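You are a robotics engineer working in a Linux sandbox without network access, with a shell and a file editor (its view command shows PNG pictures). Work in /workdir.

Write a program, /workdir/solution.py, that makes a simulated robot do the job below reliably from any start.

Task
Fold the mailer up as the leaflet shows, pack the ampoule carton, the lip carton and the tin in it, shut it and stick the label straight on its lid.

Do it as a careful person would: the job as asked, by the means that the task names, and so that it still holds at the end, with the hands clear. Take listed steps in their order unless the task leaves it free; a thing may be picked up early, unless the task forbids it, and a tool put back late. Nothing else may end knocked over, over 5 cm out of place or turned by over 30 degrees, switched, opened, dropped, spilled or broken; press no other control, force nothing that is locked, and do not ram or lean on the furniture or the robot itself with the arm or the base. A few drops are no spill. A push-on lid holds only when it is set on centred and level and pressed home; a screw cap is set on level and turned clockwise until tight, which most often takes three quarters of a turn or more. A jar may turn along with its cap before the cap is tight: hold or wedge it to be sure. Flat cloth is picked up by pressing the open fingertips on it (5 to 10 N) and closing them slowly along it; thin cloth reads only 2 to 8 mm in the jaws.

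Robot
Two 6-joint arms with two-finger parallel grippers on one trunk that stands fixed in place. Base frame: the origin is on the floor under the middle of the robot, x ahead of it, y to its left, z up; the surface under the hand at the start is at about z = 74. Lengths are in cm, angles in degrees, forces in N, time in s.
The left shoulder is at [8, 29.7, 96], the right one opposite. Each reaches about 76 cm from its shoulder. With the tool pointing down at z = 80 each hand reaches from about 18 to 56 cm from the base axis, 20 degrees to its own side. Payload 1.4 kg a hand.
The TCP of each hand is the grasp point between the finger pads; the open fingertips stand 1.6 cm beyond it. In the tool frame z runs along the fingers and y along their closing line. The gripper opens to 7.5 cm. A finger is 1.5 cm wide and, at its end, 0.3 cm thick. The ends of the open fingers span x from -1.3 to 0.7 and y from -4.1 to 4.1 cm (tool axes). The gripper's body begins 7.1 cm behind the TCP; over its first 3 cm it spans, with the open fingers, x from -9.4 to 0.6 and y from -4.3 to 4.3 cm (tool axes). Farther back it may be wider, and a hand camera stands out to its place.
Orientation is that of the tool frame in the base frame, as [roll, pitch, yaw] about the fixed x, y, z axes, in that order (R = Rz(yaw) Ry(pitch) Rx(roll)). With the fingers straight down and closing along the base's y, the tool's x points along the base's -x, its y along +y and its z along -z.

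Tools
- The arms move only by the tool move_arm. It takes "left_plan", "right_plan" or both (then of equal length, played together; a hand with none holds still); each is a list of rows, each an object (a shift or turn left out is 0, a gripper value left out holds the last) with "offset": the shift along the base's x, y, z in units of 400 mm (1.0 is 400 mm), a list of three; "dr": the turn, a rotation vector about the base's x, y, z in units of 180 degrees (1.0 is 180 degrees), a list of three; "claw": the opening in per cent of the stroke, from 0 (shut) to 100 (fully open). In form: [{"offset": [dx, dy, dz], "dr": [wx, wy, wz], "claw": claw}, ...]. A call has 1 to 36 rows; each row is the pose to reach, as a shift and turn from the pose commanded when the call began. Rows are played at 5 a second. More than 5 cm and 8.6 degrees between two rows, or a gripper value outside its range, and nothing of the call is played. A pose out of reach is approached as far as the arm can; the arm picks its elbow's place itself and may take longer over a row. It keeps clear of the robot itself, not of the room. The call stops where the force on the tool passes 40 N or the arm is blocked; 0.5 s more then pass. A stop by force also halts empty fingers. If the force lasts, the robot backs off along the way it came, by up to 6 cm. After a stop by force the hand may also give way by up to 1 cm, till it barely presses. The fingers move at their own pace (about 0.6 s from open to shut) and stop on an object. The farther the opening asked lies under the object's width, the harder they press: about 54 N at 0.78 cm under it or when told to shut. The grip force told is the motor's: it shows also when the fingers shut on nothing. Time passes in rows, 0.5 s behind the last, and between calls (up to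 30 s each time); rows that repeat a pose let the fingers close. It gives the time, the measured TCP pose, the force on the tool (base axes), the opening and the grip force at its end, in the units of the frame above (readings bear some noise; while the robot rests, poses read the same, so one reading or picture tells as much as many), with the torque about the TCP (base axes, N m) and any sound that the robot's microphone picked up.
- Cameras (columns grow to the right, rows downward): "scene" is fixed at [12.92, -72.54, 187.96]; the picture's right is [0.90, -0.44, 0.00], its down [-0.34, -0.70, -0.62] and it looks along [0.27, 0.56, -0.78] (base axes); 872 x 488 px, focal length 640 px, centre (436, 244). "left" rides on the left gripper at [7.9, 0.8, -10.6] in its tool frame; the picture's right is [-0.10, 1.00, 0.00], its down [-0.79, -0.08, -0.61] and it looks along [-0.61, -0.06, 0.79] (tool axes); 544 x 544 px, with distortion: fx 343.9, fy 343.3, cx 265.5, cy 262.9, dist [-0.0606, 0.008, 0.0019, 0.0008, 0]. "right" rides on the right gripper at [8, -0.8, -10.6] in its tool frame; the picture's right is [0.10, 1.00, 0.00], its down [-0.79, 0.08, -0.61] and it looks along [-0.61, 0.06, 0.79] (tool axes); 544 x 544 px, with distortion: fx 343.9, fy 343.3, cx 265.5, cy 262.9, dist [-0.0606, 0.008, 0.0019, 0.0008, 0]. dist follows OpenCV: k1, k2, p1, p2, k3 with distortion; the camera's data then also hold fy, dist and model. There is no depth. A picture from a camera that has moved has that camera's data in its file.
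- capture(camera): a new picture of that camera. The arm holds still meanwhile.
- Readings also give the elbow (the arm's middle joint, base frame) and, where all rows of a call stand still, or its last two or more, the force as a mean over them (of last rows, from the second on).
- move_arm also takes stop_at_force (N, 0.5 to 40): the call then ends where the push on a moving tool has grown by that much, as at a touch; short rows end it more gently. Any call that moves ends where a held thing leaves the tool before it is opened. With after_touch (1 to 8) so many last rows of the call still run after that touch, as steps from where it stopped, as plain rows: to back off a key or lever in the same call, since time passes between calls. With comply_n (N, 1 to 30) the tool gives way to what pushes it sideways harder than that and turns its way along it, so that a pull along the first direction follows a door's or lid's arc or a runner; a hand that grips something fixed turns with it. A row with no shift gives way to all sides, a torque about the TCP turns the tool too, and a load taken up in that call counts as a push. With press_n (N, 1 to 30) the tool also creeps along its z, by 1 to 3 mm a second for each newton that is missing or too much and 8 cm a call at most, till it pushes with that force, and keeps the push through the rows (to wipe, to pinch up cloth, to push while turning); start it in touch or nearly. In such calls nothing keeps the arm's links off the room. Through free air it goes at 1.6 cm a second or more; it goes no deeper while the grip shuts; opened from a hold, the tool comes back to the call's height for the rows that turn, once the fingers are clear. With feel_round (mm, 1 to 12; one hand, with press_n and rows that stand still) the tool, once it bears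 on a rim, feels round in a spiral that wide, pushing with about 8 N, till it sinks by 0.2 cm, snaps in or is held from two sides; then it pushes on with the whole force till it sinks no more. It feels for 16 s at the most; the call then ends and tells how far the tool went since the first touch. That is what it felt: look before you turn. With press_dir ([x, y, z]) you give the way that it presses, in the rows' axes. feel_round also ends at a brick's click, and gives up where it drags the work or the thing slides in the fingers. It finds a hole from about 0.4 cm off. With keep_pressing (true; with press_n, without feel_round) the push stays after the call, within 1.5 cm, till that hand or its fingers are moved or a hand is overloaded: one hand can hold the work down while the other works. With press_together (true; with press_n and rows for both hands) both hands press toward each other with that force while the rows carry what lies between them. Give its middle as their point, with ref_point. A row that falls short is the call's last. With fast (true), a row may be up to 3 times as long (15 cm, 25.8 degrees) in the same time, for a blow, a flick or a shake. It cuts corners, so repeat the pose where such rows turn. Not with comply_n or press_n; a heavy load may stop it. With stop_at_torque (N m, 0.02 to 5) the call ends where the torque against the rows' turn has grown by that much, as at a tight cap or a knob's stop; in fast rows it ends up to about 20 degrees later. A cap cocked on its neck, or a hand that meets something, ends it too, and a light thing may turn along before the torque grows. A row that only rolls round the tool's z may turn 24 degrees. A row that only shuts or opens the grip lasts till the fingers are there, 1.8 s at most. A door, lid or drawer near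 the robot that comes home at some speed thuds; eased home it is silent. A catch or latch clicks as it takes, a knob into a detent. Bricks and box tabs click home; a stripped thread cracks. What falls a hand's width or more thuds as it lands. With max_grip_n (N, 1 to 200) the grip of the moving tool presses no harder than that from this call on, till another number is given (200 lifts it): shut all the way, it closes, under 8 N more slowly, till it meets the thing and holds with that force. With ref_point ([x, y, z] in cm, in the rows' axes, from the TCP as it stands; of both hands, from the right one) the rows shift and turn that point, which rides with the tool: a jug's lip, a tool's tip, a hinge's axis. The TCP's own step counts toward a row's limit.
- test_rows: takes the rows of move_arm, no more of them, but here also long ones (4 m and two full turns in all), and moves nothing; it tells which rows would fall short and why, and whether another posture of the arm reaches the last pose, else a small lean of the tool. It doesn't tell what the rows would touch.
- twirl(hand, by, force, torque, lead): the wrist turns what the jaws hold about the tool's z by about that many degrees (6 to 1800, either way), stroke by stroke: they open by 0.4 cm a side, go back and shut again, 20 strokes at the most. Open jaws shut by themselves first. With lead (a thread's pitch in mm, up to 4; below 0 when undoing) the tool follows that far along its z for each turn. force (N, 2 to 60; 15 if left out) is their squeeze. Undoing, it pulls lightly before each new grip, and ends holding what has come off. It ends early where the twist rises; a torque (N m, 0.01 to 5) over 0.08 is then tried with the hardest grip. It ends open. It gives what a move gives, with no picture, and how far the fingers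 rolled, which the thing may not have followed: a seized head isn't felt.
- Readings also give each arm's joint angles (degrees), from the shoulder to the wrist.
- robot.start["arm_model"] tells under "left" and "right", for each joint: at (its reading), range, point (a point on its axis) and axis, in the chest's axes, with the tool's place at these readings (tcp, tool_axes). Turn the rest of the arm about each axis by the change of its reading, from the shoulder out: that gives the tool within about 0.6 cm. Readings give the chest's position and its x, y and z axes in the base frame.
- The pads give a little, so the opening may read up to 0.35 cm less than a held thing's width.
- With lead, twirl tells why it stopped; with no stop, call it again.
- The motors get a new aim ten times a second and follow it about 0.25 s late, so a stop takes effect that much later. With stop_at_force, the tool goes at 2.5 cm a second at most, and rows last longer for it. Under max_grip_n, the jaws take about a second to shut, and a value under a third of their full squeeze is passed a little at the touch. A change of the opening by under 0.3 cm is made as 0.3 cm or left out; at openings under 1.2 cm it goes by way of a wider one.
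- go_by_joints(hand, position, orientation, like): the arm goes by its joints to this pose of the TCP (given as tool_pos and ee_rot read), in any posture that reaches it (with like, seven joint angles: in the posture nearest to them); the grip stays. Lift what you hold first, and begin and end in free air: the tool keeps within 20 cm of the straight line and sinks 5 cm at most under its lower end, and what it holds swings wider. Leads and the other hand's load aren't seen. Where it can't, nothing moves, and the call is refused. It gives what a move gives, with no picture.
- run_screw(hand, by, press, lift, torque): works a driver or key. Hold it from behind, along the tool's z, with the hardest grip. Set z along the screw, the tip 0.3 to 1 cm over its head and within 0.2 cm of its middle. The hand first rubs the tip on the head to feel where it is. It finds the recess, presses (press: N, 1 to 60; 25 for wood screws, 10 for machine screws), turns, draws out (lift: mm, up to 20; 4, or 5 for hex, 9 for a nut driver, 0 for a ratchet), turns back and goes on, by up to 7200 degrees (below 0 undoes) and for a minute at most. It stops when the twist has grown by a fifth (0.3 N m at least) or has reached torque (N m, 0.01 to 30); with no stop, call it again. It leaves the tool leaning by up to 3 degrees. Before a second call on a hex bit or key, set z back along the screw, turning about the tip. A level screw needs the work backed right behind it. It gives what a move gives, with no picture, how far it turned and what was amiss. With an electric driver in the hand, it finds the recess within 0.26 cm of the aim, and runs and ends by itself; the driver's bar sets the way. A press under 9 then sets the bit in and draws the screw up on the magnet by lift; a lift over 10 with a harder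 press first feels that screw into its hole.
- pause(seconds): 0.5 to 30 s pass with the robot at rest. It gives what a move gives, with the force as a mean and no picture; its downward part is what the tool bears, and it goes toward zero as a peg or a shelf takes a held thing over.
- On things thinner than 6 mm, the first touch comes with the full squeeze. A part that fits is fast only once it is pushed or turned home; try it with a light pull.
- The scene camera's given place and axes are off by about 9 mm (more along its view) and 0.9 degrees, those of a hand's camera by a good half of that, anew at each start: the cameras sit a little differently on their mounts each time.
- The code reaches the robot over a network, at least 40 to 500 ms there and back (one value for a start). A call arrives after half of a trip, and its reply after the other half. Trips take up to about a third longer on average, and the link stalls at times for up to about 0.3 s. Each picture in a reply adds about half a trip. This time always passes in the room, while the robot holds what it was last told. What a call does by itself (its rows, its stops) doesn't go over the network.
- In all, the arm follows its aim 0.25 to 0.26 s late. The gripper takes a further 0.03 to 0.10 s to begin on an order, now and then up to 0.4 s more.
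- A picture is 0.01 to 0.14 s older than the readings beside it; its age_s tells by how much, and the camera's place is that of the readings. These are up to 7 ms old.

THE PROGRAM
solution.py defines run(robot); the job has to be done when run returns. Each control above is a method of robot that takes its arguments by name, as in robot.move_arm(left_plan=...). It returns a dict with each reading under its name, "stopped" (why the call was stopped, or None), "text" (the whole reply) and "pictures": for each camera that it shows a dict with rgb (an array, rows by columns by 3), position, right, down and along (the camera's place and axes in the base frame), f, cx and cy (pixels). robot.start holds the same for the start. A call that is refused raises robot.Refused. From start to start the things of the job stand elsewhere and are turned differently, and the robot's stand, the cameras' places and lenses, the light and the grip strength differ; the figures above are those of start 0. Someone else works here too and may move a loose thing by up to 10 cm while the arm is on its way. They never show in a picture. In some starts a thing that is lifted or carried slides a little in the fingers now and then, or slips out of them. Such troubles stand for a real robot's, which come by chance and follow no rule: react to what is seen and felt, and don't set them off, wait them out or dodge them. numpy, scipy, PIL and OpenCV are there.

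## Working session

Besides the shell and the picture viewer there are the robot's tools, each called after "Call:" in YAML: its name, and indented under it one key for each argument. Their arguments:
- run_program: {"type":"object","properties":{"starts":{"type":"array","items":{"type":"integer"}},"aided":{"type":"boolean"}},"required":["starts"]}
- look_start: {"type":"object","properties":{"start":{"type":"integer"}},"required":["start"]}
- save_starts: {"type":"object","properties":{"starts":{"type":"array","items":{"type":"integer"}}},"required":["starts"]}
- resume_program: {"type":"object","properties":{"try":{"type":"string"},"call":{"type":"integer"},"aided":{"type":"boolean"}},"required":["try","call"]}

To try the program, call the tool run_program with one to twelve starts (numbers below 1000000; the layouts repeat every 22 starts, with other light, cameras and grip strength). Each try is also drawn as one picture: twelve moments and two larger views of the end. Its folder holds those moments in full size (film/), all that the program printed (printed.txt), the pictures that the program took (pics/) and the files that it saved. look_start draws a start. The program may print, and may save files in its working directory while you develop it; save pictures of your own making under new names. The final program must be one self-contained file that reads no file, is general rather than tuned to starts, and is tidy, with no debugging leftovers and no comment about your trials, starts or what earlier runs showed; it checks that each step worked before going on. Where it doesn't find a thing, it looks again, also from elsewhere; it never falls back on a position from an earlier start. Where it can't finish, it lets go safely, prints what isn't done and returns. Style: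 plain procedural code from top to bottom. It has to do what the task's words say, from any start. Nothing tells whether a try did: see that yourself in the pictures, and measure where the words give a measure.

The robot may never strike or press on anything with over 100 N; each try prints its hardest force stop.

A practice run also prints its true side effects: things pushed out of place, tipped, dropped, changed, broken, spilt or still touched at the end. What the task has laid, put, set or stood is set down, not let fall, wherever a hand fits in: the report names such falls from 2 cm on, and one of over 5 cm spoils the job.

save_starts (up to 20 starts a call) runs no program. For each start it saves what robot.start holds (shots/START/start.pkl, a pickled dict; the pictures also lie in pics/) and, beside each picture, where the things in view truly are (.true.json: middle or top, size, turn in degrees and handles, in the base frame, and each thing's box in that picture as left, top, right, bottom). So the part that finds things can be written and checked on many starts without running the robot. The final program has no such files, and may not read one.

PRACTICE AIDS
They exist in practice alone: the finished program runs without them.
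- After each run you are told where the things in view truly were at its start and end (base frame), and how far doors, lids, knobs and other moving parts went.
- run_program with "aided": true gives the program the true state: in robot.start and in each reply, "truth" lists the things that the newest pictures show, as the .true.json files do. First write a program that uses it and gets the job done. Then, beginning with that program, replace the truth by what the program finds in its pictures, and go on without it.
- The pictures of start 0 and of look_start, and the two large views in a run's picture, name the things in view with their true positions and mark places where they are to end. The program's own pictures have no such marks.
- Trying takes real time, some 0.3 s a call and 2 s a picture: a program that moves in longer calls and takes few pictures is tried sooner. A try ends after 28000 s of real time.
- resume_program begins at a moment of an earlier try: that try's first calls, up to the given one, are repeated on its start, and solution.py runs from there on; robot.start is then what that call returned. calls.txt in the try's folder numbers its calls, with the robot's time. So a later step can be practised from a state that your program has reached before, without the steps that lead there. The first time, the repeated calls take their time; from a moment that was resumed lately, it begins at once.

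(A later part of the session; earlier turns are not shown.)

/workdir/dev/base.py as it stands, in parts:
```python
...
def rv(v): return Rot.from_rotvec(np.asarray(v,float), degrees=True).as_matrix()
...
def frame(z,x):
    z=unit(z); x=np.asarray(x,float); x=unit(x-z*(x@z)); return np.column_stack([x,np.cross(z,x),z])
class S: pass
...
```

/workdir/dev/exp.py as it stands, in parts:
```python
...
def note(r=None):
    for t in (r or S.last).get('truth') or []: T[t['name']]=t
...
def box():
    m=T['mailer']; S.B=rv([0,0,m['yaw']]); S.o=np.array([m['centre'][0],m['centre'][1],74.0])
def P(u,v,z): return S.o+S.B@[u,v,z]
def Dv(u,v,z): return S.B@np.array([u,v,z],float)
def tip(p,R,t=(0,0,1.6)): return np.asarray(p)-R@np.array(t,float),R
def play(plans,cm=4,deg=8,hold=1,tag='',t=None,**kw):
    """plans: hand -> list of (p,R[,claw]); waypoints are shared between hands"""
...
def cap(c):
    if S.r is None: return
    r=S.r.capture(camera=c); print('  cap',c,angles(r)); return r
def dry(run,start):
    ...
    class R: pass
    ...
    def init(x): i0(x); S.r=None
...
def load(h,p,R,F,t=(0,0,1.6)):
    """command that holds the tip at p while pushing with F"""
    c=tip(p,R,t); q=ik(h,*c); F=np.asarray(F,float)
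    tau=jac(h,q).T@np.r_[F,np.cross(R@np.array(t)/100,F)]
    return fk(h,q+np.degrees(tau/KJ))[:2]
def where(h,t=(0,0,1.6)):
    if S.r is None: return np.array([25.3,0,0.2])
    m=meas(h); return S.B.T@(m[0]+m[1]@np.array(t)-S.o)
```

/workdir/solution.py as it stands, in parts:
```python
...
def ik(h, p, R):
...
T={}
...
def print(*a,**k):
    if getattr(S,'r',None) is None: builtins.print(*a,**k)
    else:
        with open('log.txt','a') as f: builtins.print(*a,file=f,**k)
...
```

Call:
resume_program:
  try: "runs/016_start1"
  call: 26
  aided: true

```text
start 1: the program ran to its end; ended at 273 s after 39 calls; force stops 0; side effects: gift front is still touched; picture: runs/018_start1/film.png
truly, at the start (base frame, cm): mailer middle [40.7, -3.7, 74.1], turned -99.0 degrees; ampoule carton middle [54.5, 28.5, 75.2], turned -88.0 degrees; mailer inside top [41.1, -3.8, 74.3], turned -99.0 degrees; lip carton middle [36.5, 28.5, 75.2], turned -88.0 degrees; tin middle [43.8, 28.5, 75.2], turned -90.0 degrees; label middle [47.0, -42.6, 81.5], turned -90.0 degrees; label feeder middle [51.3, -42.6, 77.7], turned -90.0 degrees; mailer right inner wall middle [37.5, -24.7, 74.1], turned to 0.0 degrees (shut 90.0, open 0.0); mailer right wall top middle [38.1, -21.0, 74.1], turned to 0.0 degrees (shut 90.0, open 0.0); goods tray middle [47.0, 28.5, 74.6], turned -90.0 degrees; mailer right outer wall middle [38.7, -17.3, 74.1], turned to -0.0 degrees (shut 90.0, open 0.0); mailer right front ear middle [30.0, -14.8, 74.1], turned to -0.0 degrees (shut 90.0, open 0.0); mailer right back ear middle [47.6, -17.4, 74.1], turned to 0.0 degrees (shut 90.0, open 0.0); mailer left inner wall middle [43.9, 17.2, 74.1], turned to 0.0 degrees (shut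 90.0, open 0.0); mailer left front ear middle [33.8, 10.0, 74.1], turned to -0.0 degrees (shut 90.0, open 0.0); mailer left wall top middle [43.4, 13.6, 74.1], turned to 0.0 degrees (shut 90.0, open 0.0)
truly, at the end (base frame, cm): mailer middle [40.7, -3.5, 74.2], turned -99.0 degrees; ampoule carton middle [54.5, 28.5, 75.2], turned -88.0 degrees; mailer inside top [41.1, -3.6, 74.3], turned -99.0 degrees; lip carton middle [36.5, 28.5, 75.2], turned -88.0 degrees; tin middle [43.8, 28.5, 75.2], turned -90.0 degrees; label middle [47.0, -42.6, 81.5], turned -90.0 degrees; mailer left front ear middle [33.8, 10.2, 74.2], turned to 0.0 degrees (shut 90.0, open 0.0); mailer right front ear middle [30.5, -11.5, 76.6], turned to 101.4 degrees (shut 90.0, open 0.0); mailer right outer wall middle [38.6, -17.1, 74.2], turned to 0.0 degrees (shut 90.0, open 0.0); mailer right wall top middle [38.0, -20.8, 74.2], turned to -0.0 degrees (shut 90.0, open 0.0); mailer front wall middle [31.8, -2.1, 74.1], turned to 0.0 degrees (shut 90.0, open 0.0); mailer left outer wall middle [42.8, 10.1, 74.2], turned to 0.0 degrees (shut 90.0, open 0.0); mailer right inner wall middle [37.5, -24.4, 74.2], turned to -0.0 degrees (shut 90.0, open 0.0); mailer left wall top middle [43.4, 13.7, 74.2], turned to -0.0 degrees (shut 90.0, open 0.0); mailer left inner wall middle [44.0, 17.4, 74.2], turned to -0.0 degrees (shut 90.0, open 0.0); mailer right back ear middle [47.6, -17.3, 74.2], turned to 0.0 degrees (shut 90.0, open 0.0)
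truly, parts that move: mailer right inner wall turns from 90 (shut) to 0 (open) degrees: 0 at the start, 0 to 0 on the way, -0 at the end; mailer right wall top turns from 90 (shut) to 0 (open) degrees: 0 at the start, 0 to 0 on the way, -0 at the end; mailer right outer wall turns from 90 (shut) to 0 (open) degrees: -0 at the start, -0 to -0 on the way, 0 at the end; mailer right front ear turns from 90 (shut) to 0 (open) degrees: -0 at the start, -0 to 172 on the way, 101.4 at the end; mailer right back ear turns from 90 (shut) to 0 (open) degrees: 0 at the start, 0 to 0 on the way, 0 at the end; mailer left inner wall turns from 90 (shut) to 0 (open) degrees: 0 at the start, 0 to 0 on the way, -0 at the end; mailer left front ear turns from 90 (shut) to 0 (open) degrees: -0 at the start, -0 to -0 on the way, 0 at the end; mailer left wall top turns from 90 (shut) to 0 (open) degrees: 0 at the start, 0 to 0 on the way, -0 at the end
```

```bash
cd /workdir && d=$(ls -d runs/* | tail -1); echo $d; sed -e 's/err \[[^]]*\] F \[[^]]*\] gap 0.0//' $d/log.txt
```

```text
runs/018_start1
hold l tip [-8.76 -8.71  0.11]  | [40.7, -3.5, 74.2] -99.0 t0 rfe:104
around r tip [ 6.74 -8.52  3.56]  | [40.7, -3.5, 74.2] -99.0 t0 rfe:104
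back80 r tip [10.09 -8.65  3.63]  | [40.7, -3.5, 74.2] -99.0 t0 rfe:75
release r tip [ 7.84 -8.58  3.86]  | [40.7, -3.5, 74.2] -99.0 t0 rfe:84
back60 r tip [11.24 -8.64  3.32]  | [40.7, -3.5, 74.2] -99.0 t0 rfe:57
release r tip [ 7.88 -8.52  3.7 ]  | [40.7, -3.5, 74.2] -99.0 t0 rfe:83
back40 r tip [12.39 -8.61  2.6 ]  | [40.7, -3.5, 74.2] -99.0 t0 rfe:37
release r tip [ 7.86 -8.47  3.82]  | [40.7, -3.5, 74.2] -99.0 t0 rfe:68
back20 r tip [13.15 -8.28  1.93]  | [40.7, -3.5, 74.2] -99.0 t0 rfe:24
release r tip [ 7.93 -8.69  3.68]  | [40.7, -3.5, 74.2] -99.0 t0 rfe:55
back0 r tip [13.5  -8.41  0.93]  | [40.7, -3.5, 74.2] -99.0 t0 rfe:9
release r tip [ 7.83 -8.59  3.67]  | [40.7, -3.5, 74.2] -99.0 t0 rfe:40
back0 r tip [13.55 -8.41  0.79]  | [40.7, -3.5, 74.2] -99.0 t0 rfe:7
release r tip [ 7.76 -8.72  3.6 ]  | [40.7, -3.5, 74.2] -99.0 t0 rfe:37
back r tip [13.41 -8.31  0.87]  | [40.7, -3.5, 74.2] -99.0 t0 rfe:9
held [40.7, -3.5, 74.2] -99.0 t0 rfe:7
release r tip [ 7.78 -8.58  3.51]  | [40.7, -3.5, 74.2] -99.0 t0 rfe:32
down r tip [13.58 -8.3   0.78]  | [40.7, -3.5, 74.2] -99.0 t0 rfe:32
fold120 r tip [ 8.73 -8.79  3.37]  | [40.7, -3.5, 74.2] -99.0 t0 rfe:108
release after 0 r tip [13.47 -8.63  1.29]  | [40.7, -3.5, 74.2] -99.0 t0 rfe:52
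fold120 r tip [ 8.66 -8.72  3.34]  | [40.7, -3.5, 74.2] -99.0 t0 rfe:109
release after 0 r tip [13.45 -8.66  1.11]  | [40.7, -3.5, 74.2] -99.0 t0 rfe:52
fold120 r tip [ 8.69 -8.73  3.48]  | [40.7, -3.5, 74.2] -99.0 t0 rfe:108
release after 2 r tip [13.49 -8.64  1.28]  | [40.7, -3.5, 74.2] -99.0 t0 rfe:52
fold120 r tip [ 8.68 -8.9   3.33]  | [40.7, -3.5, 74.2] -99.0 t0 rfe:109
release after 5 r tip [13.57 -8.8   1.18]  | [40.7, -3.5, 74.2] -99.0 t0 rfe:52
fold120 r tip [ 8.73 -8.82  3.38]  | [40.7, -3.5, 74.2] -99.0 t0 rfe:108
release after 10 r tip [13.37 -8.59  1.21]  | [40.7, -3.5, 74.2] -99.0 t0 rfe:52
fold120 r tip [ 8.62 -8.73  3.52]  | [40.7, -3.5, 74.2] -99.0 t0 rfe:109
release after 25 r tip [13.42 -8.5   1.22]  | [40.7, -3.5, 74.2] -99.0 t0 rfe:52
fold180 r tip [ 6.6  -8.79  1.07]  | [40.7, -3.5, 74.2] -99.0 t0 rfe:172
release after 0 r tip [13.52 -8.5   1.22]  | [40.7, -3.5, 74.2] -99.0 t0 rfe:91
fold180 r tip [ 6.66 -8.66  1.03]  | [40.7, -3.5, 74.2] -99.0 t0 rfe:172
release after 3 r tip [13.53 -8.58  1.21]  | [40.7, -3.5, 74.2] -99.0 t0 rfe:101
```

```bash
cd /workdir
cat > dev/e_lift.py <<'E'
SG={'right':1,'left':-1}
R0=frame([0,0,-1],[0,-1,0])
def tool(h,lean=0,yaw=0,fwd=0):
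    s=SG[h]
    return S.B@rv([0,0,-s*yaw])@rv([0,s*lean,0])@rv([fwd,0,0])@R0
def W(h,u,v,z,lean=0,yaw=0,fwd=0,F=None,claw=None,t=None):
    """u is mirrored to the hand's own side"""
    s=SG[h]; R=tool(h,lean,yaw,fwd); t=(0,0,1.6) if t is None else t
    w=tip(P(s*u,v,z),R,t) if F is None else load(h,P(s*u,v,z),R,Dv(s*F[0],F[1],F[2]),t)
    return w+((claw,) if claw is not None else ())
def hold(h,u,v,lean=30,yaw=0,fwd=0,F=18,high=10):
    o=dict(lean=lean,yaw=yaw,fwd=fwd)
    play({h:[W(h,u+high*np.tan(np.radians(lean))*0.5,v,high,claw=0,**o),W(h,u,v,2.5,**o)]},tag='over')
    play({h:[W(h,u,v,0.6,**o),W(h,u,v,0.4,F=(0,0,-F),**o)]},tag='hold',cm=0.7)
    S.held=(h,u,v,o)
def unhold():
    h,u,v,o=S.held
    play({h:[W(h,u,v,0.8,**o),W(h,u,v,2.5,**o)]},tag='unhold',cm=1.5,hold=0)
def lift(h,ue,v,hinge,F=8,top=70,obl=0,fwd=0,lean=0,high=10):
    L=ue-hinge; o=dict(fwd=fwd,lean=lean); s=SG[h]
    play({h:[W(h,ue+2,v,high,claw=0,**o),W(h,ue+1.1,v,3,**o)]},tag='over')
    cap(h)
    play({h:[W(h,ue+1.1,v,0.3,**o),W(h,ue+1.1,v,0,F=(0,0,-6),**o)]},tag='touch',hold=2,cm=0.6)
    z0=where(h)[2]
    play({h:[W(h,ue+1.1,v,z0,F=(0,0,-3),**o),W(h,ue+0.3,v,z0,F=(-4,0,-3),**o),W(h,ue-0.1,v,z0,F=(-F-1,obl*F,-3),**o)]},tag='push',hold=2,cm=0.4)
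    e=s*where(h)[0] if S.r else ue; Q=[]
    for a in range(0,top+1,10):
        c,sn=np.cos(np.radians(a)),np.sin(np.radians(a))
        Q.append(W(h,e-L+L*c,v,z0+L*sn+0.4,F=(-F*c,obl*F*c,-F*sn),**o))
    play({h:Q},tag='lift%d'%a,hold=1,cm=0.4)
    play({h:[W(h,e-L+(L+1.5)*c,v,z0+(L+1.5)*sn,**o),W(h,ue+2,v,L+2,**o)]},tag='release',cm=0.7)
def rad(a): return np.cos(np.radians(a)),np.sin(np.radians(a))
E
cat dev/base.py dev/kin.py dev/exp.py dev/e_lift.py > solution.py; cat >> solution.py <<'E'
def run(robot):
    init(robot); note(); box(); h='left'
    hold('right',7.5,1,lean=40)
    lift(h,15,8.5,10,obl=-0.25,fwd=12)
    play({h:[W(h,17.5,8.5,3,40),W(h,16.5,8.5,0.6,45),W(h,13,8.7,0.4,52),W(h,11.3,8.7,0.4,55)]},tag='under',cm=1)
    cap('scene')
    play({h:[W(h,11,8.7,1.3,55)]},tag='raise',cm=0.5)
    play({h:[W(h,8.5,8.7,1.5,55)]},tag='in',cm=0.7)
    cap('right')
    def at(a,r=3.7,lean=55):
        c,s=rad(a); return W(h,8.3,5.65+r*c+0.5*s,r*s+0.3,lean)
    for A in (45,70,90,110):
        play({h:[at(A-10),at(A)]},tag='arc%d'%A,cm=0.7)
    cap('right'); cap('scene')
    play({h:[at(90),at(70),at(50),at(35)]},tag='back',cm=1)
    unhold(); hold('right',14,-2.5,lean=35,F=24,high=3)
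    for A in (70,100,130,150,165,180):
        play({h:[at(A-15),at(A)]},tag='arc%d'%A,cm=0.7)
    cap('right'); cap('scene')
    play({h:[at(a) for a in range(165,44,-20)]},tag='back',cm=1)
    play({h:[W(h,17,9,6,50)]},tag='away',cm=1)
    cap('right'); cap('scene')
if __name__=='__main__': dry(run,1)
E
python3 solution.py
```

```text
MARGIN away left -99.0 [None]
```

```bash
cd /workdir && cat > /tmp/t.py <<'E'
from solution import *
T['mailer']={'centre':[40.7,-3.7,74.2],'yaw':-99.0}; box()
for a in ((17,9,6,50),(17,9,3,50),(16.5,8.5,0.6,45),(11.3,8.7,0.4,55),(17,9,6,50,10),(17,9,6,50,20),(16,8.5,0,0,0,12),(17,8.5,10,0,0,12)):
    w=W('left',*a); print(a,w[0],ik('left',*w))
E
PYTHONPATH=. python3 /tmp/t.py
```

```text
Traceback (most recent call last):
  File "/tmp/t.py", line 1, in <module>
    from solution import *
  File "/workdir/solution.py", line 1, in <module>
    import numpy as np, cv2, pickle, time
ModuleNotFoundError: No module named 'cv2'
```

```bash
cd /workdir && sed -i '1i import sys; sys.path.insert(0,"/workdir")' /tmp/t.py && python3 /tmp/t.py
```

```text
(17, 9, 6, 50) [52.44 12.89 81.03] None
(17, 9, 3, 50) [52.44 12.89 78.03] [ 5.64 86.92 19.84 77.24 40.12 -5.22]
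(16.5, 8.5, 0.6, 45) [51.85 12.38 75.73] [ 7.32 80.62 35.53 65.52 45.02 -2.37]
(11.3, 8.7, 0.4, 55) [51.27  7.39 75.32] [10.77 82.47 37.9  57.11 35.04  3.08]
(17, 9, 6, 50, 10) [52.23 12.91 81.03] [ 4.85 64.63 58.21 50.23 40.35  9.06]
(17, 9, 6, 50, 20) [52.01 12.89 81.03] [ 4.5  55.42 77.3  29.61 42.42 23.34]
(16, 8.5, 0, 0, 0, 12) [51.27 10.83 75.57] [22.72 60.37 64.44 43.52 92.83 13.43]
(17, 8.5, 10, 0, 0, 12) [51.43 11.81 85.57] [21.6  53.06 54.97 60.26 92.6  12.34]
```

```bash
cd /workdir && cat dev/base.py dev/kin.py dev/exp.py dev/e_lift.py > solution.py; cat >> solution.py <<'E'
def run(robot):
    init(robot); note(); box(); h='left'; Y=12
    hold('right',7.5,1,lean=40)
    lift(h,15,8.5,10,obl=-0.25,fwd=12)
    play({h:[W(h,17.5,8.5,3,40,Y),W(h,16.5,8.5,0.6,45,Y),W(h,13,8.9,0.4,52,Y),W(h,11.3,9,0.4,55,Y)]},tag='under',cm=1)
    cap('scene')
    play({h:[W(h,11,9,1.3,55,Y)]},tag='raise',cm=0.5)
    play({h:[W(h,8.5,9,1.5,55,Y)]},tag='in',cm=0.7)
    cap('right')
    def at(a,r=3.7,lean=55):
        c,s=rad(a); return W(h,8.3,5.65+r*c+0.5*s,r*s+0.3,lean,Y)
    for A in (45,70,90,110):
        play({h:[at(A-10),at(A)]},tag='arc%d'%A,cm=0.7)
    cap('right'); cap('scene')
    play({h:[at(90),at(70),at(50),at(35)]},tag='back',cm=1)
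    unhold(); hold('right',14,-2.5,lean=35,F=24,high=3)
    for A in (70,100,130,150,165,180):
        play({h:[at(A-15),at(A)]},tag='arc%d'%A,cm=0.7)
    cap('right'); cap('scene')
    play({h:[at(a) for a in range(165,44,-20)]},tag='back',cm=1)
    play({h:[W(h,17,9,5,50,Y)]},tag='away',cm=1)
    cap('right'); cap('scene')
if __name__=='__main__': dry(run,1)
E
python3 solution.py; cat > dev/lg <<'E'
#!/bin/bash
cd /workdir; d=$(ls -d runs/* | tail -1); echo $d; sed -e 's/ gap [0-9.]*//; s/  */ /g' $d/log.txt | cut -c1-230 | tail -n ${1:-200}; ls $d/pics | grep png | tr '\n' ' '
E
chmod +x dev/lg
```

```text
dry ok
```

Call:
run_program:
  starts: [1]
  aided: true

```text
start 1: the program ran to its end; ended at 66 s after 35 calls; force stops 0; side effects: gift right side is still touched; picture: runs/019_start1/film.png
truly, at the start (base frame, cm): mailer middle [40.7, -3.7, 74.1], turned -99.0 degrees; ampoule carton middle [54.5, 28.5, 75.2], turned -88.0 degrees; mailer inside top [41.1, -3.8, 74.3], turned -99.0 degrees; lip carton middle [36.5, 28.5, 75.2], turned -88.0 degrees; tin middle [43.8, 28.5, 75.2], turned -90.0 degrees; label middle [47.0, -42.6, 81.5], turned -90.0 degrees; label feeder middle [51.3, -42.6, 77.7], turned -90.0 degrees; mailer right inner wall middle [37.5, -24.7, 74.1], turned to 0.0 degrees (shut 90.0, open 0.0); mailer right wall top middle [38.1, -21.0, 74.1], turned to 0.0 degrees (shut 90.0, open 0.0); goods tray middle [47.0, 28.5, 74.6], turned -90.0 degrees; mailer right outer wall middle [38.7, -17.3, 74.1], turned to -0.0 degrees (shut 90.0, open 0.0); mailer right front ear middle [30.0, -14.8, 74.1], turned to -0.0 degrees (shut 90.0, open 0.0); mailer right back ear middle [47.6, -17.4, 74.1], turned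 to 0.0 degrees (shut 90.0, open 0.0); mailer left inner wall middle [43.9, 17.2, 74.1], turned to 0.0 degrees (shut 90.0, open 0.0); mailer left front ear middle [33.8, 10.0, 74.1], turned to -0.0 degrees (shut 90.0, open 0.0); mailer left wall top middle [43.4, 13.6, 74.1], turned to 0.0 degrees (shut 90.0, open 0.0)
truly, at the end (base frame, cm): mailer middle [40.7, -3.7, 74.1], turned -99.0 degrees; ampoule carton middle [54.5, 28.5, 75.2], turned -88.0 degrees; mailer inside top [41.1, -3.8, 74.3], turned -99.0 degrees; lip carton middle [36.5, 28.5, 75.2], turned -88.0 degrees; tin middle [43.8, 28.5, 75.2], turned -90.0 degrees; label middle [47.0, -42.6, 81.5], turned -90.0 degrees; mailer right outer wall middle [38.6, -17.3, 74.1], turned to -0.1 degrees (shut 90.0, open 0.0); mailer right wall top middle [38.1, -21.0, 74.1], turned to 0.7 degrees (shut 90.0, open 0.0); mailer right inner wall middle [37.5, -24.6, 74.2], turned to -0.0 degrees (shut 90.0, open 0.0); mailer right front ear middle [30.0, -14.7, 74.2], turned to 0.0 degrees (shut 90.0, open 0.0); mailer left back ear middle [51.4, 7.3, 74.4], turned to 5.7 degrees (shut 90.0, open 0.0); mailer left wall top middle [43.4, 13.6, 74.2], turned to -0.0 degrees (shut 90.0, open 0.0); mailer left inner wall middle [43.9, 17.2, 74.2], turned to -0.0 degrees (shut 90.0, open 0.0); mailer left outer wall middle [42.8, 9.9, 74.2], turned to 0.0 degrees (shut 90.0, open 0.0); mailer right back ear middle [47.6, -17.4, 74.2], turned to 0.0 degrees (shut 90.0, open 0.0); mailer left lid wing middle [60.2, 5.1, 74.2], turned to -0.0 degrees (shut 90.0, open 0.0)
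truly, parts that move: mailer right inner wall turns from 90 (shut) to 0 (open) degrees: 0 at the start, 0 to 0 on the way, -0 at the end; mailer right wall top turns from 90 (shut) to 0 (open) degrees: 0 at the start, 0 to 0.7 on the way, 0.7 at the end; mailer right outer wall turns from 90 (shut) to 0 (open) degrees: -0 at the start, -0.1 to -0 on the way, -0.1 at the end; mailer right front ear turns from 90 (shut) to 0 (open) degrees: -0 at the start, -0 to -0 on the way, 0 at the end; mailer right back ear turns from 90 (shut) to 0 (open) degrees: 0 at the start, 0 to 0 on the way, 0 at the end; mailer left inner wall turns from 90 (shut) to 0 (open) degrees: 0 at the start, 0 to 0 on the way, -0 at the end; mailer left front ear turns from 90 (shut) to 0 (open) degrees: -0 at the start, -0 to -0 on the way, 0 at the end; mailer left wall top turns from 90 (shut) to 0 (open) degrees: 0 at the start, 0 to 0 on the way, -0 at the end
```

```bash
/workdir/dev/lg
```

```text
runs/019_start1
over r tip [7.33 1.2 3.24] err [-0.17 0.2 0.74] F [1.19 0.19 2.7 ] | [40.7, -3.7, 74.1] -99.0 t0 
hold r tip [8.05 0.97 0.04] err [-3.89 2.52 5.3 ] F [ 0.05 -0.3 18.3 ] | [40.7, -3.7, 74.1] -99.0 t0 
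over l tip [-16.37 9.04 3.89] err [-0.27 0.54 0.89] F [0.07 0.82 1.4 ] | [40.7, -3.7, 74.1] -99.0 t0 
 cap left [40.7, -3.7, 74.1] -99.0 t0 
touch l tip [-16.13 8.34 0.1 ] err [0.37 1.42 2.2 ] F [-2.54 -5.67 6.1 ] | [40.7, -3.7, 74.1] -99.0 t0 
push l tip [-14.63 8.23 0.18] err [-5.37 1.99 0.76] F [-9.61 -1.32 3.9 ] | [40.7, -3.7, 74.1] -99.0 t0 
lift70 l tip [-10.18 6.53 2.88] err [-0.07 0.13 0.4 ] F [ -4.7 -12.49 0. ] | [40.7, -3.7, 74.1] -99.0 t0 lbe:6
release l tip [-16.92 8.2 6.21] err [ 0.08 -0.3 -0.79] F [ 2.39 6.66 -1.6 ] | [40.7, -3.7, 74.1] -99.0 t0 lbe:6
under l tip [-11.71 9.54 1. ] err [-0.41 0.54 0.6 ] F [-0.09 -2.65 0.7 ] | [40.7, -3.7, 74.1] -99.0 t0 lbe:6
 cap scene [40.7, -3.7, 74.1] -99.0 t0 lbe:6
raise l tip [-11.35 9.15 0.84] err [-0.35 0.15 -0.46] F [-0.69 4.35 -2.2 ] | [40.7, -3.7, 74.1] -99.0 t0 lbe:6
in l tip [-8.67 8.69 0.82] err [-0.17 -0.31 -0.68] F [-1.53 6.44 -2.3 ] | [40.7, -3.7, 74.1] -99.0 t0 lbe:6
 cap right [40.7, -3.7, 74.1] -99.0 t0 lbe:6
arc45 l tip [-8.45 8.57 2.32] err [-0.15 -0.05 -0.6 ] F [-1.1 5.7 -2.5] | [40.7, -3.7, 74.1] -99.0 t0 lbe:6
arc70 l tip [-8.46 7.17 3.06] err [-0.16 -0.22 -0.71] F [-0.63 5.87 -2.1 ] | [40.7, -3.7, 74.1] -99.0 t0 lbe:6
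arc90 l tip [-8.5 5.93 3.31] err [-0.2 -0.22 -0.69] F [-0.89 5.63 -2. ] | [40.7, -3.7, 74.1] -99.0 t0 lbe:6
arc110 l tip [-8.44 4.65 3.18] err [-0.14 -0.21 -0.59] F [-1.01 5.1 -2.5 ] | [40.7, -3.7, 74.1] -99.0 t0 lbe:6
 cap right [40.7, -3.7, 74.1] -99.0 t0 lbe:6
 cap scene [40.7, -3.7, 74.1] -99.0 t0 lbe:6
back l tip [-8.15 9.05 3.1 ] err [0.15 0.08 0.68] F [ 1.74 -6.51 1.7 ] | [40.7, -3.7, 74.1] -99.0 t0 lbe:6
unhold r tip [7.75 0.8 1.84] err [ 0.25 -0.2 -0.66] F [-1.52 0.67 -2.4 ] | [40.7, -3.7, 74.1] -99.0 t0 lbe:6
over r tip [14.15 -2.31 2.47] err [ 0.15 0.19 -0.03] F [ 1.11 1.29 -1.1 ] | [40.7, -3.7, 74.1] -99.0 t0 lbe:6
hold r tip [14.75 -2.47 -0.09] err [-4.23 2.17 4.82] F [ 0.28 -1.78 22.9 ] | [40.7, -3.7, 74.1] -99.0 t0 lbe:6 rwt:1
arc70 l tip [-8.27 7.15 3.36] err [ 0.03 -0.24 -0.41] F [-0.94 3.39 -1.1 ] | [40.7, -3.7, 74.1] -99.0 t0 lbe:6 rwt:1
arc100 l tip [-8.36 5.24 3.41] err [-0.06 -0.26 -0.53] F [-0.73 9.71 -4.3 ] | [40.7, -3.7, 74.1] -99.0 t0 lbe:6 rwt:1
arc130 l tip [-8.46 3.37 2.58] err [-0.16 -0.29 -0.55] F [-0.93 5.22 -2.3 ] | [40.7, -3.7, 74.1] -99.0 t0 lbe:6 rwt:1
arc150 l tip [-8.49 2.46 1.7 ] err [-0.19 -0.23 -0.45] F [-0.89 4.31 -2.4 ] | [40.7, -3.7, 74.1] -99.0 t0 lbe:6 rwt:1
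arc165 l tip [-8.44 2.29 1.39] err [-0.14 0.08 0.13] F [-1.3 2.43 -0.8 ] | [40.7, -3.7, 74.1] -99.0 t0 lbe:6 rwt:1
arc180 l tip [-8.34 2.41 1.17] err [-0.04 0.46 0.87] F [-0.37 1.06 1.5 ] | [40.7, -3.7, 74.1] -99.0 t0 lbe:6 rwt:1
 cap right [40.7, -3.7, 74.1] -99.0 t0 lbe:6 rwt:1
 cap scene [40.7, -3.7, 74.1] -99.0 t0 lbe:6 rwt:1
back l tip [-8.06 8.59 3.57] err [ 0.24 -0.03 0.66] F [-0.41 -6.34 2.1 ] | [40.7, -3.7, 74.1] -99.0 t0 lbe:6 rwt:1
away l tip [-16.66 9.13 5.43] err [0.34 0.13 0.43] F [ 1.99 -7.48 1.7 ] | [40.7, -3.7, 74.1] -99.0 t0 lbe:6 rwt:1
 cap right [40.7, -3.7, 74.1] -99.0 t0 lbe:6 rwt:1
 cap scene [40.7, -3.7, 74.1] -99.0 t0 lbe:6 rwt:1
000_left.png 000_right.png 000_scene.png 005_left.png 014_scene.png 017_right.png 023_right.png 024_scene.png 038_right.png 039_scene.png 043_right.png 044_scene.png 
```

```bash
cd /workdir && cat > dev/e2.py <<'E'
def lift2(h,ue,v,hinge,name,lean,gap,F=8,fwd=0,top=50):
    L=ue-hinge; s=SG[h]; R=tool(h,lean,0,fwd); sy=np.sign(R[:,1]@Dv(s,0,0))
    t=(0,sy*gap/2,1.6) if gap else (0,-sy*0.3,1.6)
    o=dict(fwd=fwd,lean=lean,t=t)
    play({h:[W(h,ue+2,v,7,claw=gap/7.5*100,**o),W(h,ue+1.0,v,2.5,**o)]},tag='over',t=t)
    cap(h)
    play({h:[W(h,ue+1.0,v,0.3,**o),W(h,ue+1.0,v,0,F=(0,0,-6),**o)]},tag='touch',hold=2,cm=0.6,t=t)
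    z0=where(h,t)[2]
    play({h:[W(h,ue+1.0,v,z0,F=(0,0,-3),**o),W(h,ue,v,z0,F=(-4,0,-3),**o),W(h,ue-0.4,v,z0,F=(-F-1,0,-3),**o)]},tag='push',hold=2,cm=0.4,t=t)
    e=s*where(h,t)[0] if S.r else ue; A=[]
    for a in range(10,top+1,10):
        c,sn=rad(a)
        play({h:[W(h,e-L+L*c,v,z0+L*sn+0.4,F=(-F*c,0,-F*sn),**o)]},tag='lift%d'%a,hold=0,cm=0.4,t=t)
        if S.r: A.append(round(T[name]['now']) if name in T else None)
    play({h:[W(h,e-L+(L+1.5)*c,v,z0+(L+1.5)*sn,**o),W(h,ue+2,v,7,**o)]},tag='release',cm=0.9,t=t)
    if S.r: print('RESULT',name,'lean',lean,'gap',gap,'F',F,'fwd',fwd,A,'rest',T.get(name,{}).get('now'))
def run(robot):
    init(robot); note(); box()
    V=[(0,0,8),(15,0,8),(12,2.5,8),(28,2.5,8)]; k=int(abs(robot.start['left_tool_pos'][0])*100)
    for h,g in (('right','left'),('left','right')):
        for v,ue,hinge,n,fwd in ((-8.5,15,10,'front ear',0),(0,24.4,17.8,'inner wall',0),(8.5,15,10,'back ear',20)):
            hold(g,7.5,v,lean=30,fwd=fwd,high=6,F=20)
            lean,gap,F=V[k%4]; k+=1
            lift2(h,ue,v,hinge,f'mailer {h} {n}',lean,gap,F,fwd)
            unhold()
        play({g:[W(g,14,0,12,0)]},tag='park')
if __name__=='__main__': dry(run,1)
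E
cat dev/base.py dev/kin.py dev/exp.py dev/e_lift.py dev/e2.py > solution.py; python3 solution.py
```

```text
dry ok
```

Call:
run_program:
  starts: [1,23,45,13]
  aided: true

```text
start 1: the program ran to its end; ended at 166 s after 80 calls; force stops 0; side effects: none; picture: runs/020_start1/film.png
truly, at the start (base frame, cm): mailer middle [40.7, -3.7, 74.1], turned -99.0 degrees; ampoule carton middle [54.5, 28.5, 75.2], turned -88.0 degrees; mailer inside top [41.1, -3.8, 74.3], turned -99.0 degrees; lip carton middle [36.5, 28.5, 75.2], turned -88.0 degrees; tin middle [43.8, 28.5, 75.2], turned -90.0 degrees; label middle [47.0, -42.6, 81.5], turned -90.0 degrees; label feeder middle [51.3, -42.6, 77.7], turned -90.0 degrees; mailer right inner wall middle [37.5, -24.7, 74.1], turned to 0.0 degrees (shut 90.0, open 0.0); mailer right wall top middle [38.1, -21.0, 74.1], turned to 0.0 degrees (shut 90.0, open 0.0); goods tray middle [47.0, 28.5, 74.6], turned -90.0 degrees; mailer right outer wall middle [38.7, -17.3, 74.1], turned to -0.0 degrees (shut 90.0, open 0.0); mailer right front ear middle [30.0, -14.8, 74.1], turned to -0.0 degrees (shut 90.0, open 0.0); mailer right back ear middle [47.6, -17.4, 74.1], turned to 0.0 degrees (shut 90.0, open 0.0); mailer left inner wall middle [43.9, 17.2, 74.1], turned to 0.0 degrees (shut 90.0, open 0.0); mailer left front ear middle [33.8, 10.0, 74.1], turned to -0.0 degrees (shut 90.0, open 0.0); mailer left wall top middle [43.4, 13.6, 74.1], turned to 0.0 degrees (shut 90.0, open 0.0)
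truly, at the end (base frame, cm): mailer middle [40.6, -3.8, 74.1], turned -98.0 degrees; ampoule carton middle [54.5, 28.3, 75.2], turned -88.0 degrees; mailer inside top [41.0, -3.9, 74.3], turned -98.0 degrees; lip carton middle [36.5, 28.3, 75.2], turned -88.0 degrees; tin middle [43.8, 28.3, 75.2], turned -90.0 degrees; label middle [47.0, -42.6, 81.5], turned -90.0 degrees; mailer left back ear middle [51.2, 7.3, 74.2], turned to 0.3 degrees (shut 90.0, open 0.0); mailer left wall top middle [43.1, 13.5, 74.2], turned to -0.0 degrees (shut 90.0, open 0.0); mailer left outer wall middle [42.6, 9.8, 74.2], turned to 0.0 degrees (shut 90.0, open 0.0); mailer left inner wall middle [43.6, 17.1, 74.2], turned to -0.0 degrees (shut 90.0, open 0.0); mailer right outer wall middle [38.5, -17.4, 74.2], turned to 0.1 degrees (shut 90.0, open 0.0); mailer right wall top middle [38.0, -21.1, 74.2], turned to -0.9 degrees (shut 90.0, open 0.0); mailer left lid wing middle [60.0, 5.2, 74.2], turned to 0.1 degrees (shut 90.0, open 0.0); mailer right inner wall middle [37.5, -24.7, 74.4], turned to 5.0 degrees (shut 90.0, open 0.0); mailer right front ear middle [29.9, -14.9, 74.2], turned to 0.1 degrees (shut 90.0, open 0.0); mailer right back ear middle [47.5, -17.5, 74.2], turned to 0.1 degrees (shut 90.0, open 0.0)
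truly, parts that move: mailer right inner wall turns from 90 (shut) to 0 (open) degrees: 0 at the start, 0 to 21.8 on the way, 5 at the end; mailer right wall top turns from 90 (shut) to 0 (open) degrees: 0 at the start, -1 to 14.9 on the way, -0.9 at the end; mailer right outer wall turns from 90 (shut) to 0 (open) degrees: -0 at the start, -0 to 1.7 on the way, 0.1 at the end; mailer right front ear turns from 90 (shut) to 0 (open) degrees: -0 at the start, -0 to 13.2 on the way, 0.1 at the end; mailer right back ear turns from 90 (shut) to 0 (open) degrees: 0 at the start, 0 to 13.2 on the way, 0.1 at the end; mailer left inner wall turns from 90 (shut) to 0 (open) degrees: 0 at the start, 0 to 0 on the way, -0 at the end; mailer left front ear turns from 90 (shut) to 0 (open) degrees: -0 at the start, -0 to 29.8 on the way, 9.2 at the end; mailer left wall top turns from 90 (shut) to 0 (open) degrees: 0 at the start, 0 to 0 on the way, -0 at the end

start 23: the program ran to its end; ended at 179 s after 80 calls; force stops 0; side effects: none; picture: runs/020_start23/film.png
truly, at the start (base frame, cm): mailer middle [40.7, -3.7, 74.1], turned -99.0 degrees; ampoule carton middle [54.5, 28.5, 75.2], turned -88.0 degrees; mailer inside top [41.1, -3.8, 74.3], turned -99.0 degrees; lip carton middle [36.5, 28.5, 75.2], turned -88.0 degrees; tin middle [43.8, 28.5, 75.2], turned -90.0 degrees; label middle [47.0, -42.6, 81.5], turned -90.0 degrees; mailer right front ear middle [30.0, -14.8, 74.1], turned to -0.0 degrees (shut 90.0, open 0.0); mailer front wall middle [31.8, -2.4, 74.1], turned to 0.0 degrees (shut 90.0, open 0.0); mailer left front ear middle [33.8, 10.0, 74.1], turned to -0.0 degrees (shut 90.0, open 0.0); mailer right outer wall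 middle [38.7, -17.3, 74.1], turned to -0.0 degrees (shut 90.0, open 0.0); mailer left inner wall middle [43.9, 17.2, 74.1], turned to 0.0 degrees (shut 90.0, open 0.0); mailer left wall top middle [43.4, 13.6, 74.1], turned to 0.0 degrees (shut 90.0, open 0.0); mailer right wall top middle [38.1, -21.0, 74.1], turned to 0.0 degrees (shut 90.0, open 0.0); mailer left outer wall middle [42.8, 9.9, 74.1], turned to -0.0 degrees (shut 90.0, open 0.0); mailer right inner wall middle [37.5, -24.7, 74.1], turned to 0.0 degrees (shut 90.0, open 0.0); goods tray middle [47.0, 28.5, 74.6], turned -90.0 degrees
truly, at the end (base frame, cm): mailer middle [40.5, -3.8, 74.1], turned -98.0 degrees; ampoule carton middle [54.5, 28.3, 75.2], turned -88.0 degrees; mailer inside top [40.9, -3.9, 74.3], turned -98.0 degrees; lip carton middle [36.5, 28.3, 75.2], turned -88.0 degrees; label middle [47.0, -42.6, 81.5], turned -90.0 degrees; mailer left back ear middle [51.0, 7.4, 74.2], turned to 0.5 degrees (shut 90.0, open 0.0); mailer left wall top middle [42.8, 13.5, 74.2], turned to -0.0 degrees (shut 90.0, open 0.0); mailer left outer wall middle [42.3, 9.8, 74.2], turned to 0.0 degrees (shut 90.0, open 0.0); mailer left inner wall middle [43.3, 17.2, 74.2], turned to -0.0 degrees (shut 90.0, open 0.0); mailer right outer wall middle [38.7, -17.4, 74.2], turned to 0.1 degrees (shut 90.0, open 0.0); mailer left lid wing middle [59.8, 5.4, 74.2], turned to 0.1 degrees (shut 90.0, open 0.0); mailer right wall top middle [38.2, -21.1, 74.2], turned to -1.1 degrees (shut 90.0, open 0.0); mailer right inner wall middle [37.7, -24.8, 74.4], turned to 4.7 degrees (shut 90.0, open 0.0); mailer right front ear middle [30.0, -15.0, 74.2], turned to 0.0 degrees (shut 90.0, open 0.0); mailer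 right back ear middle [47.7, -17.4, 74.2], turned to 0.1 degrees (shut 90.0, open 0.0); mailer back wall middle [49.5, -5.0, 74.1], turned to -0.0 degrees (shut 90.0, open 0.0)
truly, parts that move: mailer right front ear turns from 90 (shut) to 0 (open) degrees: -0 at the start, -0 to 13.7 on the way, 0 at the end; mailer front wall turns from 90 (shut) to 0 (open) degrees: 0 at the start, 0 to 0 on the way, 0 at the end; mailer left front ear turns from 90 (shut) to 0 (open) degrees: -0 at the start, -0 to 31.4 on the way, 10.1 at the end; mailer right outer wall turns from 90 (shut) to 0 (open) degrees: -0 at the start, -0 to 2 on the way, 0.1 at the end; mailer left inner wall turns from 90 (shut) to 0 (open) degrees: 0 at the start, 0 to 0 on the way, -0 at the end; mailer left wall top turns from 90 (shut) to 0 (open) degrees: 0 at the start, 0 to 0 on the way, -0 at the end; mailer right wall top turns from 90 (shut) to 0 (open) degrees: 0 at the start, -1.2 to 14.8 on the way, -1.1 at the end; mailer left outer wall turns from 90 (shut) to 0 (open) degrees: -0 at the start, -0 to -0 on the way, 0 at the end

start 45: the program ran to its end; ended at 164 s after 80 calls; force stops 0; side effects: none; picture: runs/020_start45/film.png
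truly, at the start (base frame, cm): mailer middle [40.7, -3.7, 74.1], turned -99.0 degrees; ampoule carton middle [54.5, 28.5, 75.2], turned -88.0 degrees; mailer inside top [41.1, -3.8, 74.3], turned -99.0 degrees; lip carton middle [36.5, 28.5, 75.2], turned -88.0 degrees; tin middle [43.8, 28.5, 75.2], turned -90.0 degrees; label middle [47.0, -42.6, 81.5], turned -90.0 degrees; mailer right front ear middle [30.0, -14.8, 74.1], turned to -0.0 degrees (shut 90.0, open 0.0); mailer front wall middle [31.8, -2.4, 74.1], turned to 0.0 degrees (shut 90.0, open 0.0); mailer right outer wall middle [38.7, -17.3, 74.1], turned to -0.0 degrees (shut 90.0, open 0.0); mailer right wall top middle [38.1, -21.0, 74.1], turned to 0.0 degrees (shut 90.0, open 0.0); mailer right inner wall middle [37.5, -24.7, 74.1], turned to 0.0 degrees (shut 90.0, open 0.0); mailer right back ear middle [47.6, -17.4, 74.1], turned to 0.0 degrees (shut 90.0, open 0.0); mailer back wall middle [49.7, -5.1, 74.1], turned to -0.0 degrees (shut 90.0, open 0.0); mailer left front ear middle [33.8, 10.0, 74.1], turned to -0.0 degrees (shut 90.0, open 0.0); mailer left outer wall middle [42.8, 9.9, 74.1], turned to -0.0 degrees (shut 90.0, open 0.0); mailer right lid wing middle [56.7, -18.0, 74.1], turned to 0.0 degrees (shut 90.0, open 0.0)
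truly, at the end (base frame, cm): mailer middle [40.4, -3.7, 74.1], turned -99.0 degrees; ampoule carton middle [54.5, 28.3, 75.2], turned -88.0 degrees; mailer inside top [40.8, -3.7, 74.3], turned -99.0 degrees; lip carton middle [36.5, 28.4, 75.2], turned -88.0 degrees; tin middle [43.8, 28.4, 75.2], turned -90.0 degrees; label middle [47.0, -42.6, 81.5], turned -90.0 degrees; mailer left back ear middle [51.1, 7.4, 74.2], turned to 0.0 degrees (shut 90.0, open 0.0); mailer left wall top middle [43.0, 13.6, 74.2], turned to -0.0 degrees (shut 90.0, open 0.0); mailer left inner wall middle [43.6, 17.2, 74.2], turned to -0.0 degrees (shut 90.0, open 0.0); mailer left outer wall middle [42.5, 9.9, 74.2], turned to 0.0 degrees (shut 90.0, open 0.0); mailer right outer wall middle [38.4, -17.3, 74.2], turned to 0.4 degrees (shut 90.0, open 0.0); mailer right wall top middle [37.8, -21.0, 74.2], turned to -0.4 degrees (shut 90.0, open 0.0); mailer left lid wing middle [59.9, 5.2, 74.2], turned to 0.1 degrees (shut 90.0, open 0.0); mailer right inner wall middle [37.3, -24.6, 74.2], turned to -0.4 degrees (shut 90.0, open 0.0); mailer right front ear middle [29.8, -14.7, 74.7], turned to 12.6 degrees (shut 90.0, open 0.0); mailer right back ear middle [47.4, -17.4, 74.4], turned to 5.2 degrees (shut 90.0, open 0.0)
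truly, parts that move: mailer right front ear turns from 90 (shut) to 0 (open) degrees: -0 at the start, -0 to 35.9 on the way, 12.6 at the end; mailer front wall turns from 90 (shut) to 0 (open) degrees: 0 at the start, 0 to 0 on the way, 0 at the end; mailer right outer wall turns from 90 (shut) to 0 (open) degrees: -0 at the start, -0 to 1.3 on the way, 0.4 at the end; mailer right wall top turns from 90 (shut) to 0 (open) degrees: 0 at the start, -0.6 to 14.1 on the way, -0.4 at the end; mailer right inner wall turns from 90 (shut) to 0 (open) degrees: 0 at the start, -0.5 to 14.4 on the way, -0.4 at the end; mailer right back ear turns from 90 (shut) to 0 (open) degrees: 0 at the start, 0 to 21.2 on the way, 5.2 at the end; mailer back wall turns from 90 (shut) to 0 (open) degrees: -0 at the start, -0 to 0.1 on the way, -0 at the end; mailer left front ear turns from 90 (shut) to 0 (open) degrees: -0 at the start, -0 to 9.2 on the way, -0 at the end

start 13: the program ran to its end; ended at 183 s after 80 calls; force stops 0; side effects: none; picture: runs/020_start13/film.png
truly, at the start (base frame, cm): mailer middle [39.2, -7.3, 74.1], turned -85.0 degrees; ampoule carton middle [54.1, 29.3, 75.2], turned -88.0 degrees; mailer inside top [39.6, -7.3, 74.3], turned -85.0 degrees; lip carton middle [36.1, 29.2, 75.2], turned -88.0 degrees; tin middle [43.4, 29.2, 75.2], turned -90.0 degrees; label middle [46.1, -43.4, 81.5], turned -93.0 degrees; mailer front wall middle [30.2, -8.1, 74.1], turned to 0.0 degrees (shut 90.0, open 0.0); mailer right front ear middle [31.4, -20.5, 74.1], turned to -0.0 degrees (shut 90.0, open 0.0); mailer left front ear middle [29.3, 4.4, 74.1], turned to -0.0 degrees (shut 90.0, open 0.0); mailer right outer wall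 middle [40.3, -21.0, 74.1], turned to -0.0 degrees (shut 90.0, open 0.0); mailer back wall middle [48.2, -6.5, 74.1], turned to -0.0 degrees (shut 90.0, open 0.0); mailer left outer wall middle [38.0, 6.4, 74.1], turned to -0.0 degrees (shut 90.0, open 0.0); mailer right wall top middle [40.7, -24.7, 74.1], turned to 0.0 degrees (shut 90.0, open 0.0); mailer left inner wall middle [37.4, 13.8, 74.1], turned to 0.0 degrees (shut 90.0, open 0.0); mailer left wall top middle [37.7, 10.1, 74.1], turned to 0.0 degrees (shut 90.0, open 0.0); mailer right back ear middle [49.1, -19.0, 74.1], turned to 0.0 degrees (shut 90.0, open 0.0)
truly, at the end (base frame, cm): mailer middle [39.1, -7.3, 74.1], turned -85.0 degrees; ampoule carton middle [54.1, 29.3, 75.2], turned -88.0 degrees; mailer inside top [39.5, -7.3, 74.3], turned -85.0 degrees; label middle [46.1, -43.4, 81.5], turned -93.0 degrees; mailer left back ear middle [46.9, 5.9, 74.2], turned to 0.2 degrees (shut 90.0, open 0.0); mailer left wall top middle [37.6, 10.1, 74.2], turned to -0.4 degrees (shut 90.0, open 0.0); mailer left outer wall middle [37.9, 6.4, 74.2], turned to 0.1 degrees (shut 90.0, open 0.0); mailer left inner wall middle [37.3, 13.7, 74.2], turned to 0.5 degrees (shut 90.0, open 0.0); mailer right outer wall middle [40.3, -21.0, 74.2], turned to 0.0 degrees (shut 90.0, open 0.0); mailer right wall top middle [40.6, -24.8, 74.2], turned to -0.0 degrees (shut 90.0, open 0.0); mailer left lid wing middle [55.9, 5.9, 74.2], turned to 0.1 degrees (shut 90.0, open 0.0); mailer right inner wall middle [40.9, -28.4, 74.2], turned to -0.0 degrees (shut 90.0, open 0.0); mailer right front ear middle [31.3, -20.5, 74.8], turned to 14.2 degrees (shut 90.0, open 0.0); mailer right back ear middle [49.1, -19.0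, 74.2], turned to 0.5 degrees (shut 90.0, open 0.0); mailer back wall middle [48.1, -6.6, 74.1], turned to 0.0 degrees (shut 90.0, open 0.0); mailer left front ear middle [29.1, 4.3, 74.2], turned to 0.2 degrees (shut 90.0, open 0.0)
truly, parts that move: mailer front wall turns from 90 (shut) to 0 (open) degrees: 0 at the start, 0 to 0 on the way, 0 at the end; mailer right front ear turns from 90 (shut) to 0 (open) degrees: -0 at the start, -0.1 to 37.9 on the way, 14.2 at the end; mailer left front ear turns from 90 (shut) to 0 (open) degrees: -0 at the start, -0 to 0.2 on the way, 0.2 at the end; mailer right outer wall turns from 90 (shut) to 0 (open) degrees: -0 at the start, -0 to -0 on the way, 0 at the end; mailer back wall turns from 90 (shut) to 0 (open) degrees: -0 at the start, -0 to -0 on the way, 0 at the end; mailer left outer wall turns from 90 (shut) to 0 (open) degrees: -0 at the start, -0 to 1.5 on the way, 0.1 at the end; mailer right wall top turns from 90 (shut) to 0 (open) degrees: 0 at the start, 0 to 0 on the way, -0 at the end; mailer left inner wall turns from 90 (shut) to 0 (open) degrees: 0 at the start, 0 to 16.2 on the way, 0.5 at the end
```

```bash
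cd /workdir; for d in $(ls -d runs/* | tail -4); do echo $d; grep -E 'RESULT|TEXT|STOP|MARGIN' $d/log.txt | cut -c1-200; done
```

```text
runs/020_start1
RESULT mailer right front ear lean 15 gap 0 F 8 fwd 0 [6, 13, 0, 0, 0] rest -0.0
RESULT mailer right inner wall lean 12 gap 2.5 F 8 fwd 0 [1, 7, 11, 15, 22] rest 5.0
RESULT mailer right back ear lean 28 gap 2.5 F 8 fwd 20 [1, 8, 13, 0, 0] rest 0.0
RESULT mailer left front ear lean 0 gap 0 F 8 fwd 0 [3, 10, 17, 24, 30] rest 9.2
RESULT mailer left inner wall lean 15 gap 0 F 8 fwd 0 [0, 0, 0, 0, 0] rest -0.0
RESULT mailer left back ear lean 12 gap 2.5 F 8 fwd 20 [1, 2, 7, 10, 13] rest 0.3
runs/020_start13
RESULT mailer right front ear lean 12 gap 2.5 F 8 fwd 0 [5, 12, 21, 30, 38] rest 14.3
RESULT mailer right inner wall lean 28 gap 2.5 F 8 fwd 0 [0, 0, 0, 0, 0] rest -0.0
RESULT mailer right back ear lean 0 gap 0 F 8 fwd 20 [0, 1, 0, 0, 0] rest 0.5
RESULT mailer left front ear lean 15 gap 0 F 8 fwd 0 [0, 0, 0, 0, 0] rest 0.2
RESULT mailer left inner wall lean 12 gap 2.5 F 8 fwd 0 [0, 4, 9, 12, 16] rest 0.4
RESULT mailer left back ear lean 28 gap 2.5 F 8 fwd 20 [2, 2, 6, 0, 0] rest 0.2
runs/020_start23
RESULT mailer right front ear lean 15 gap 0 F 8 fwd 0 [7, 14, 0, 0, 0] rest -0.0
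RESULT mailer right inner wall lean 12 gap 2.5 F 8 fwd 0 [1, 7, 11, 15, 21] rest 4.7
RESULT mailer right back ear lean 28 gap 2.5 F 8 fwd 20 [0, 7, 0, 0, 0] rest 0.0
RESULT mailer left front ear lean 0 gap 0 F 8 fwd 0 [3, 10, 16, 24, 31] rest 10.1
RESULT mailer left inner wall lean 15 gap 0 F 8 fwd 0 [0, 0, 0, 0, 0] rest -0.0
RESULT mailer left back ear lean 12 gap 2.5 F 8 fwd 20 [1, 3, 7, 9, 12] rest 0.5
runs/020_start45
RESULT mailer right front ear lean 0 gap 0 F 8 fwd 0 [6, 14, 20, 28, 36] rest 12.6
RESULT mailer right inner wall lean 15 gap 0 F 8 fwd 0 [1, 7, 11, 14, 0] rest -0.5
RESULT mailer right back ear lean 12 gap 2.5 F 8 fwd 20 [3, 6, 14, 17, 21] rest 5.1
RESULT mailer left front ear lean 28 gap 2.5 F 8 fwd 0 [2, 9, 0, 0, 0] rest -0.0
RESULT mailer left inner wall lean 0 gap 0 F 8 fwd 0 [0, 0, 0, 0, 0] rest -0.0
RESULT mailer left back ear lean 15 gap 0 F 8 fwd 20 [1, 2, 7, 9, 12] rest 0.0
```

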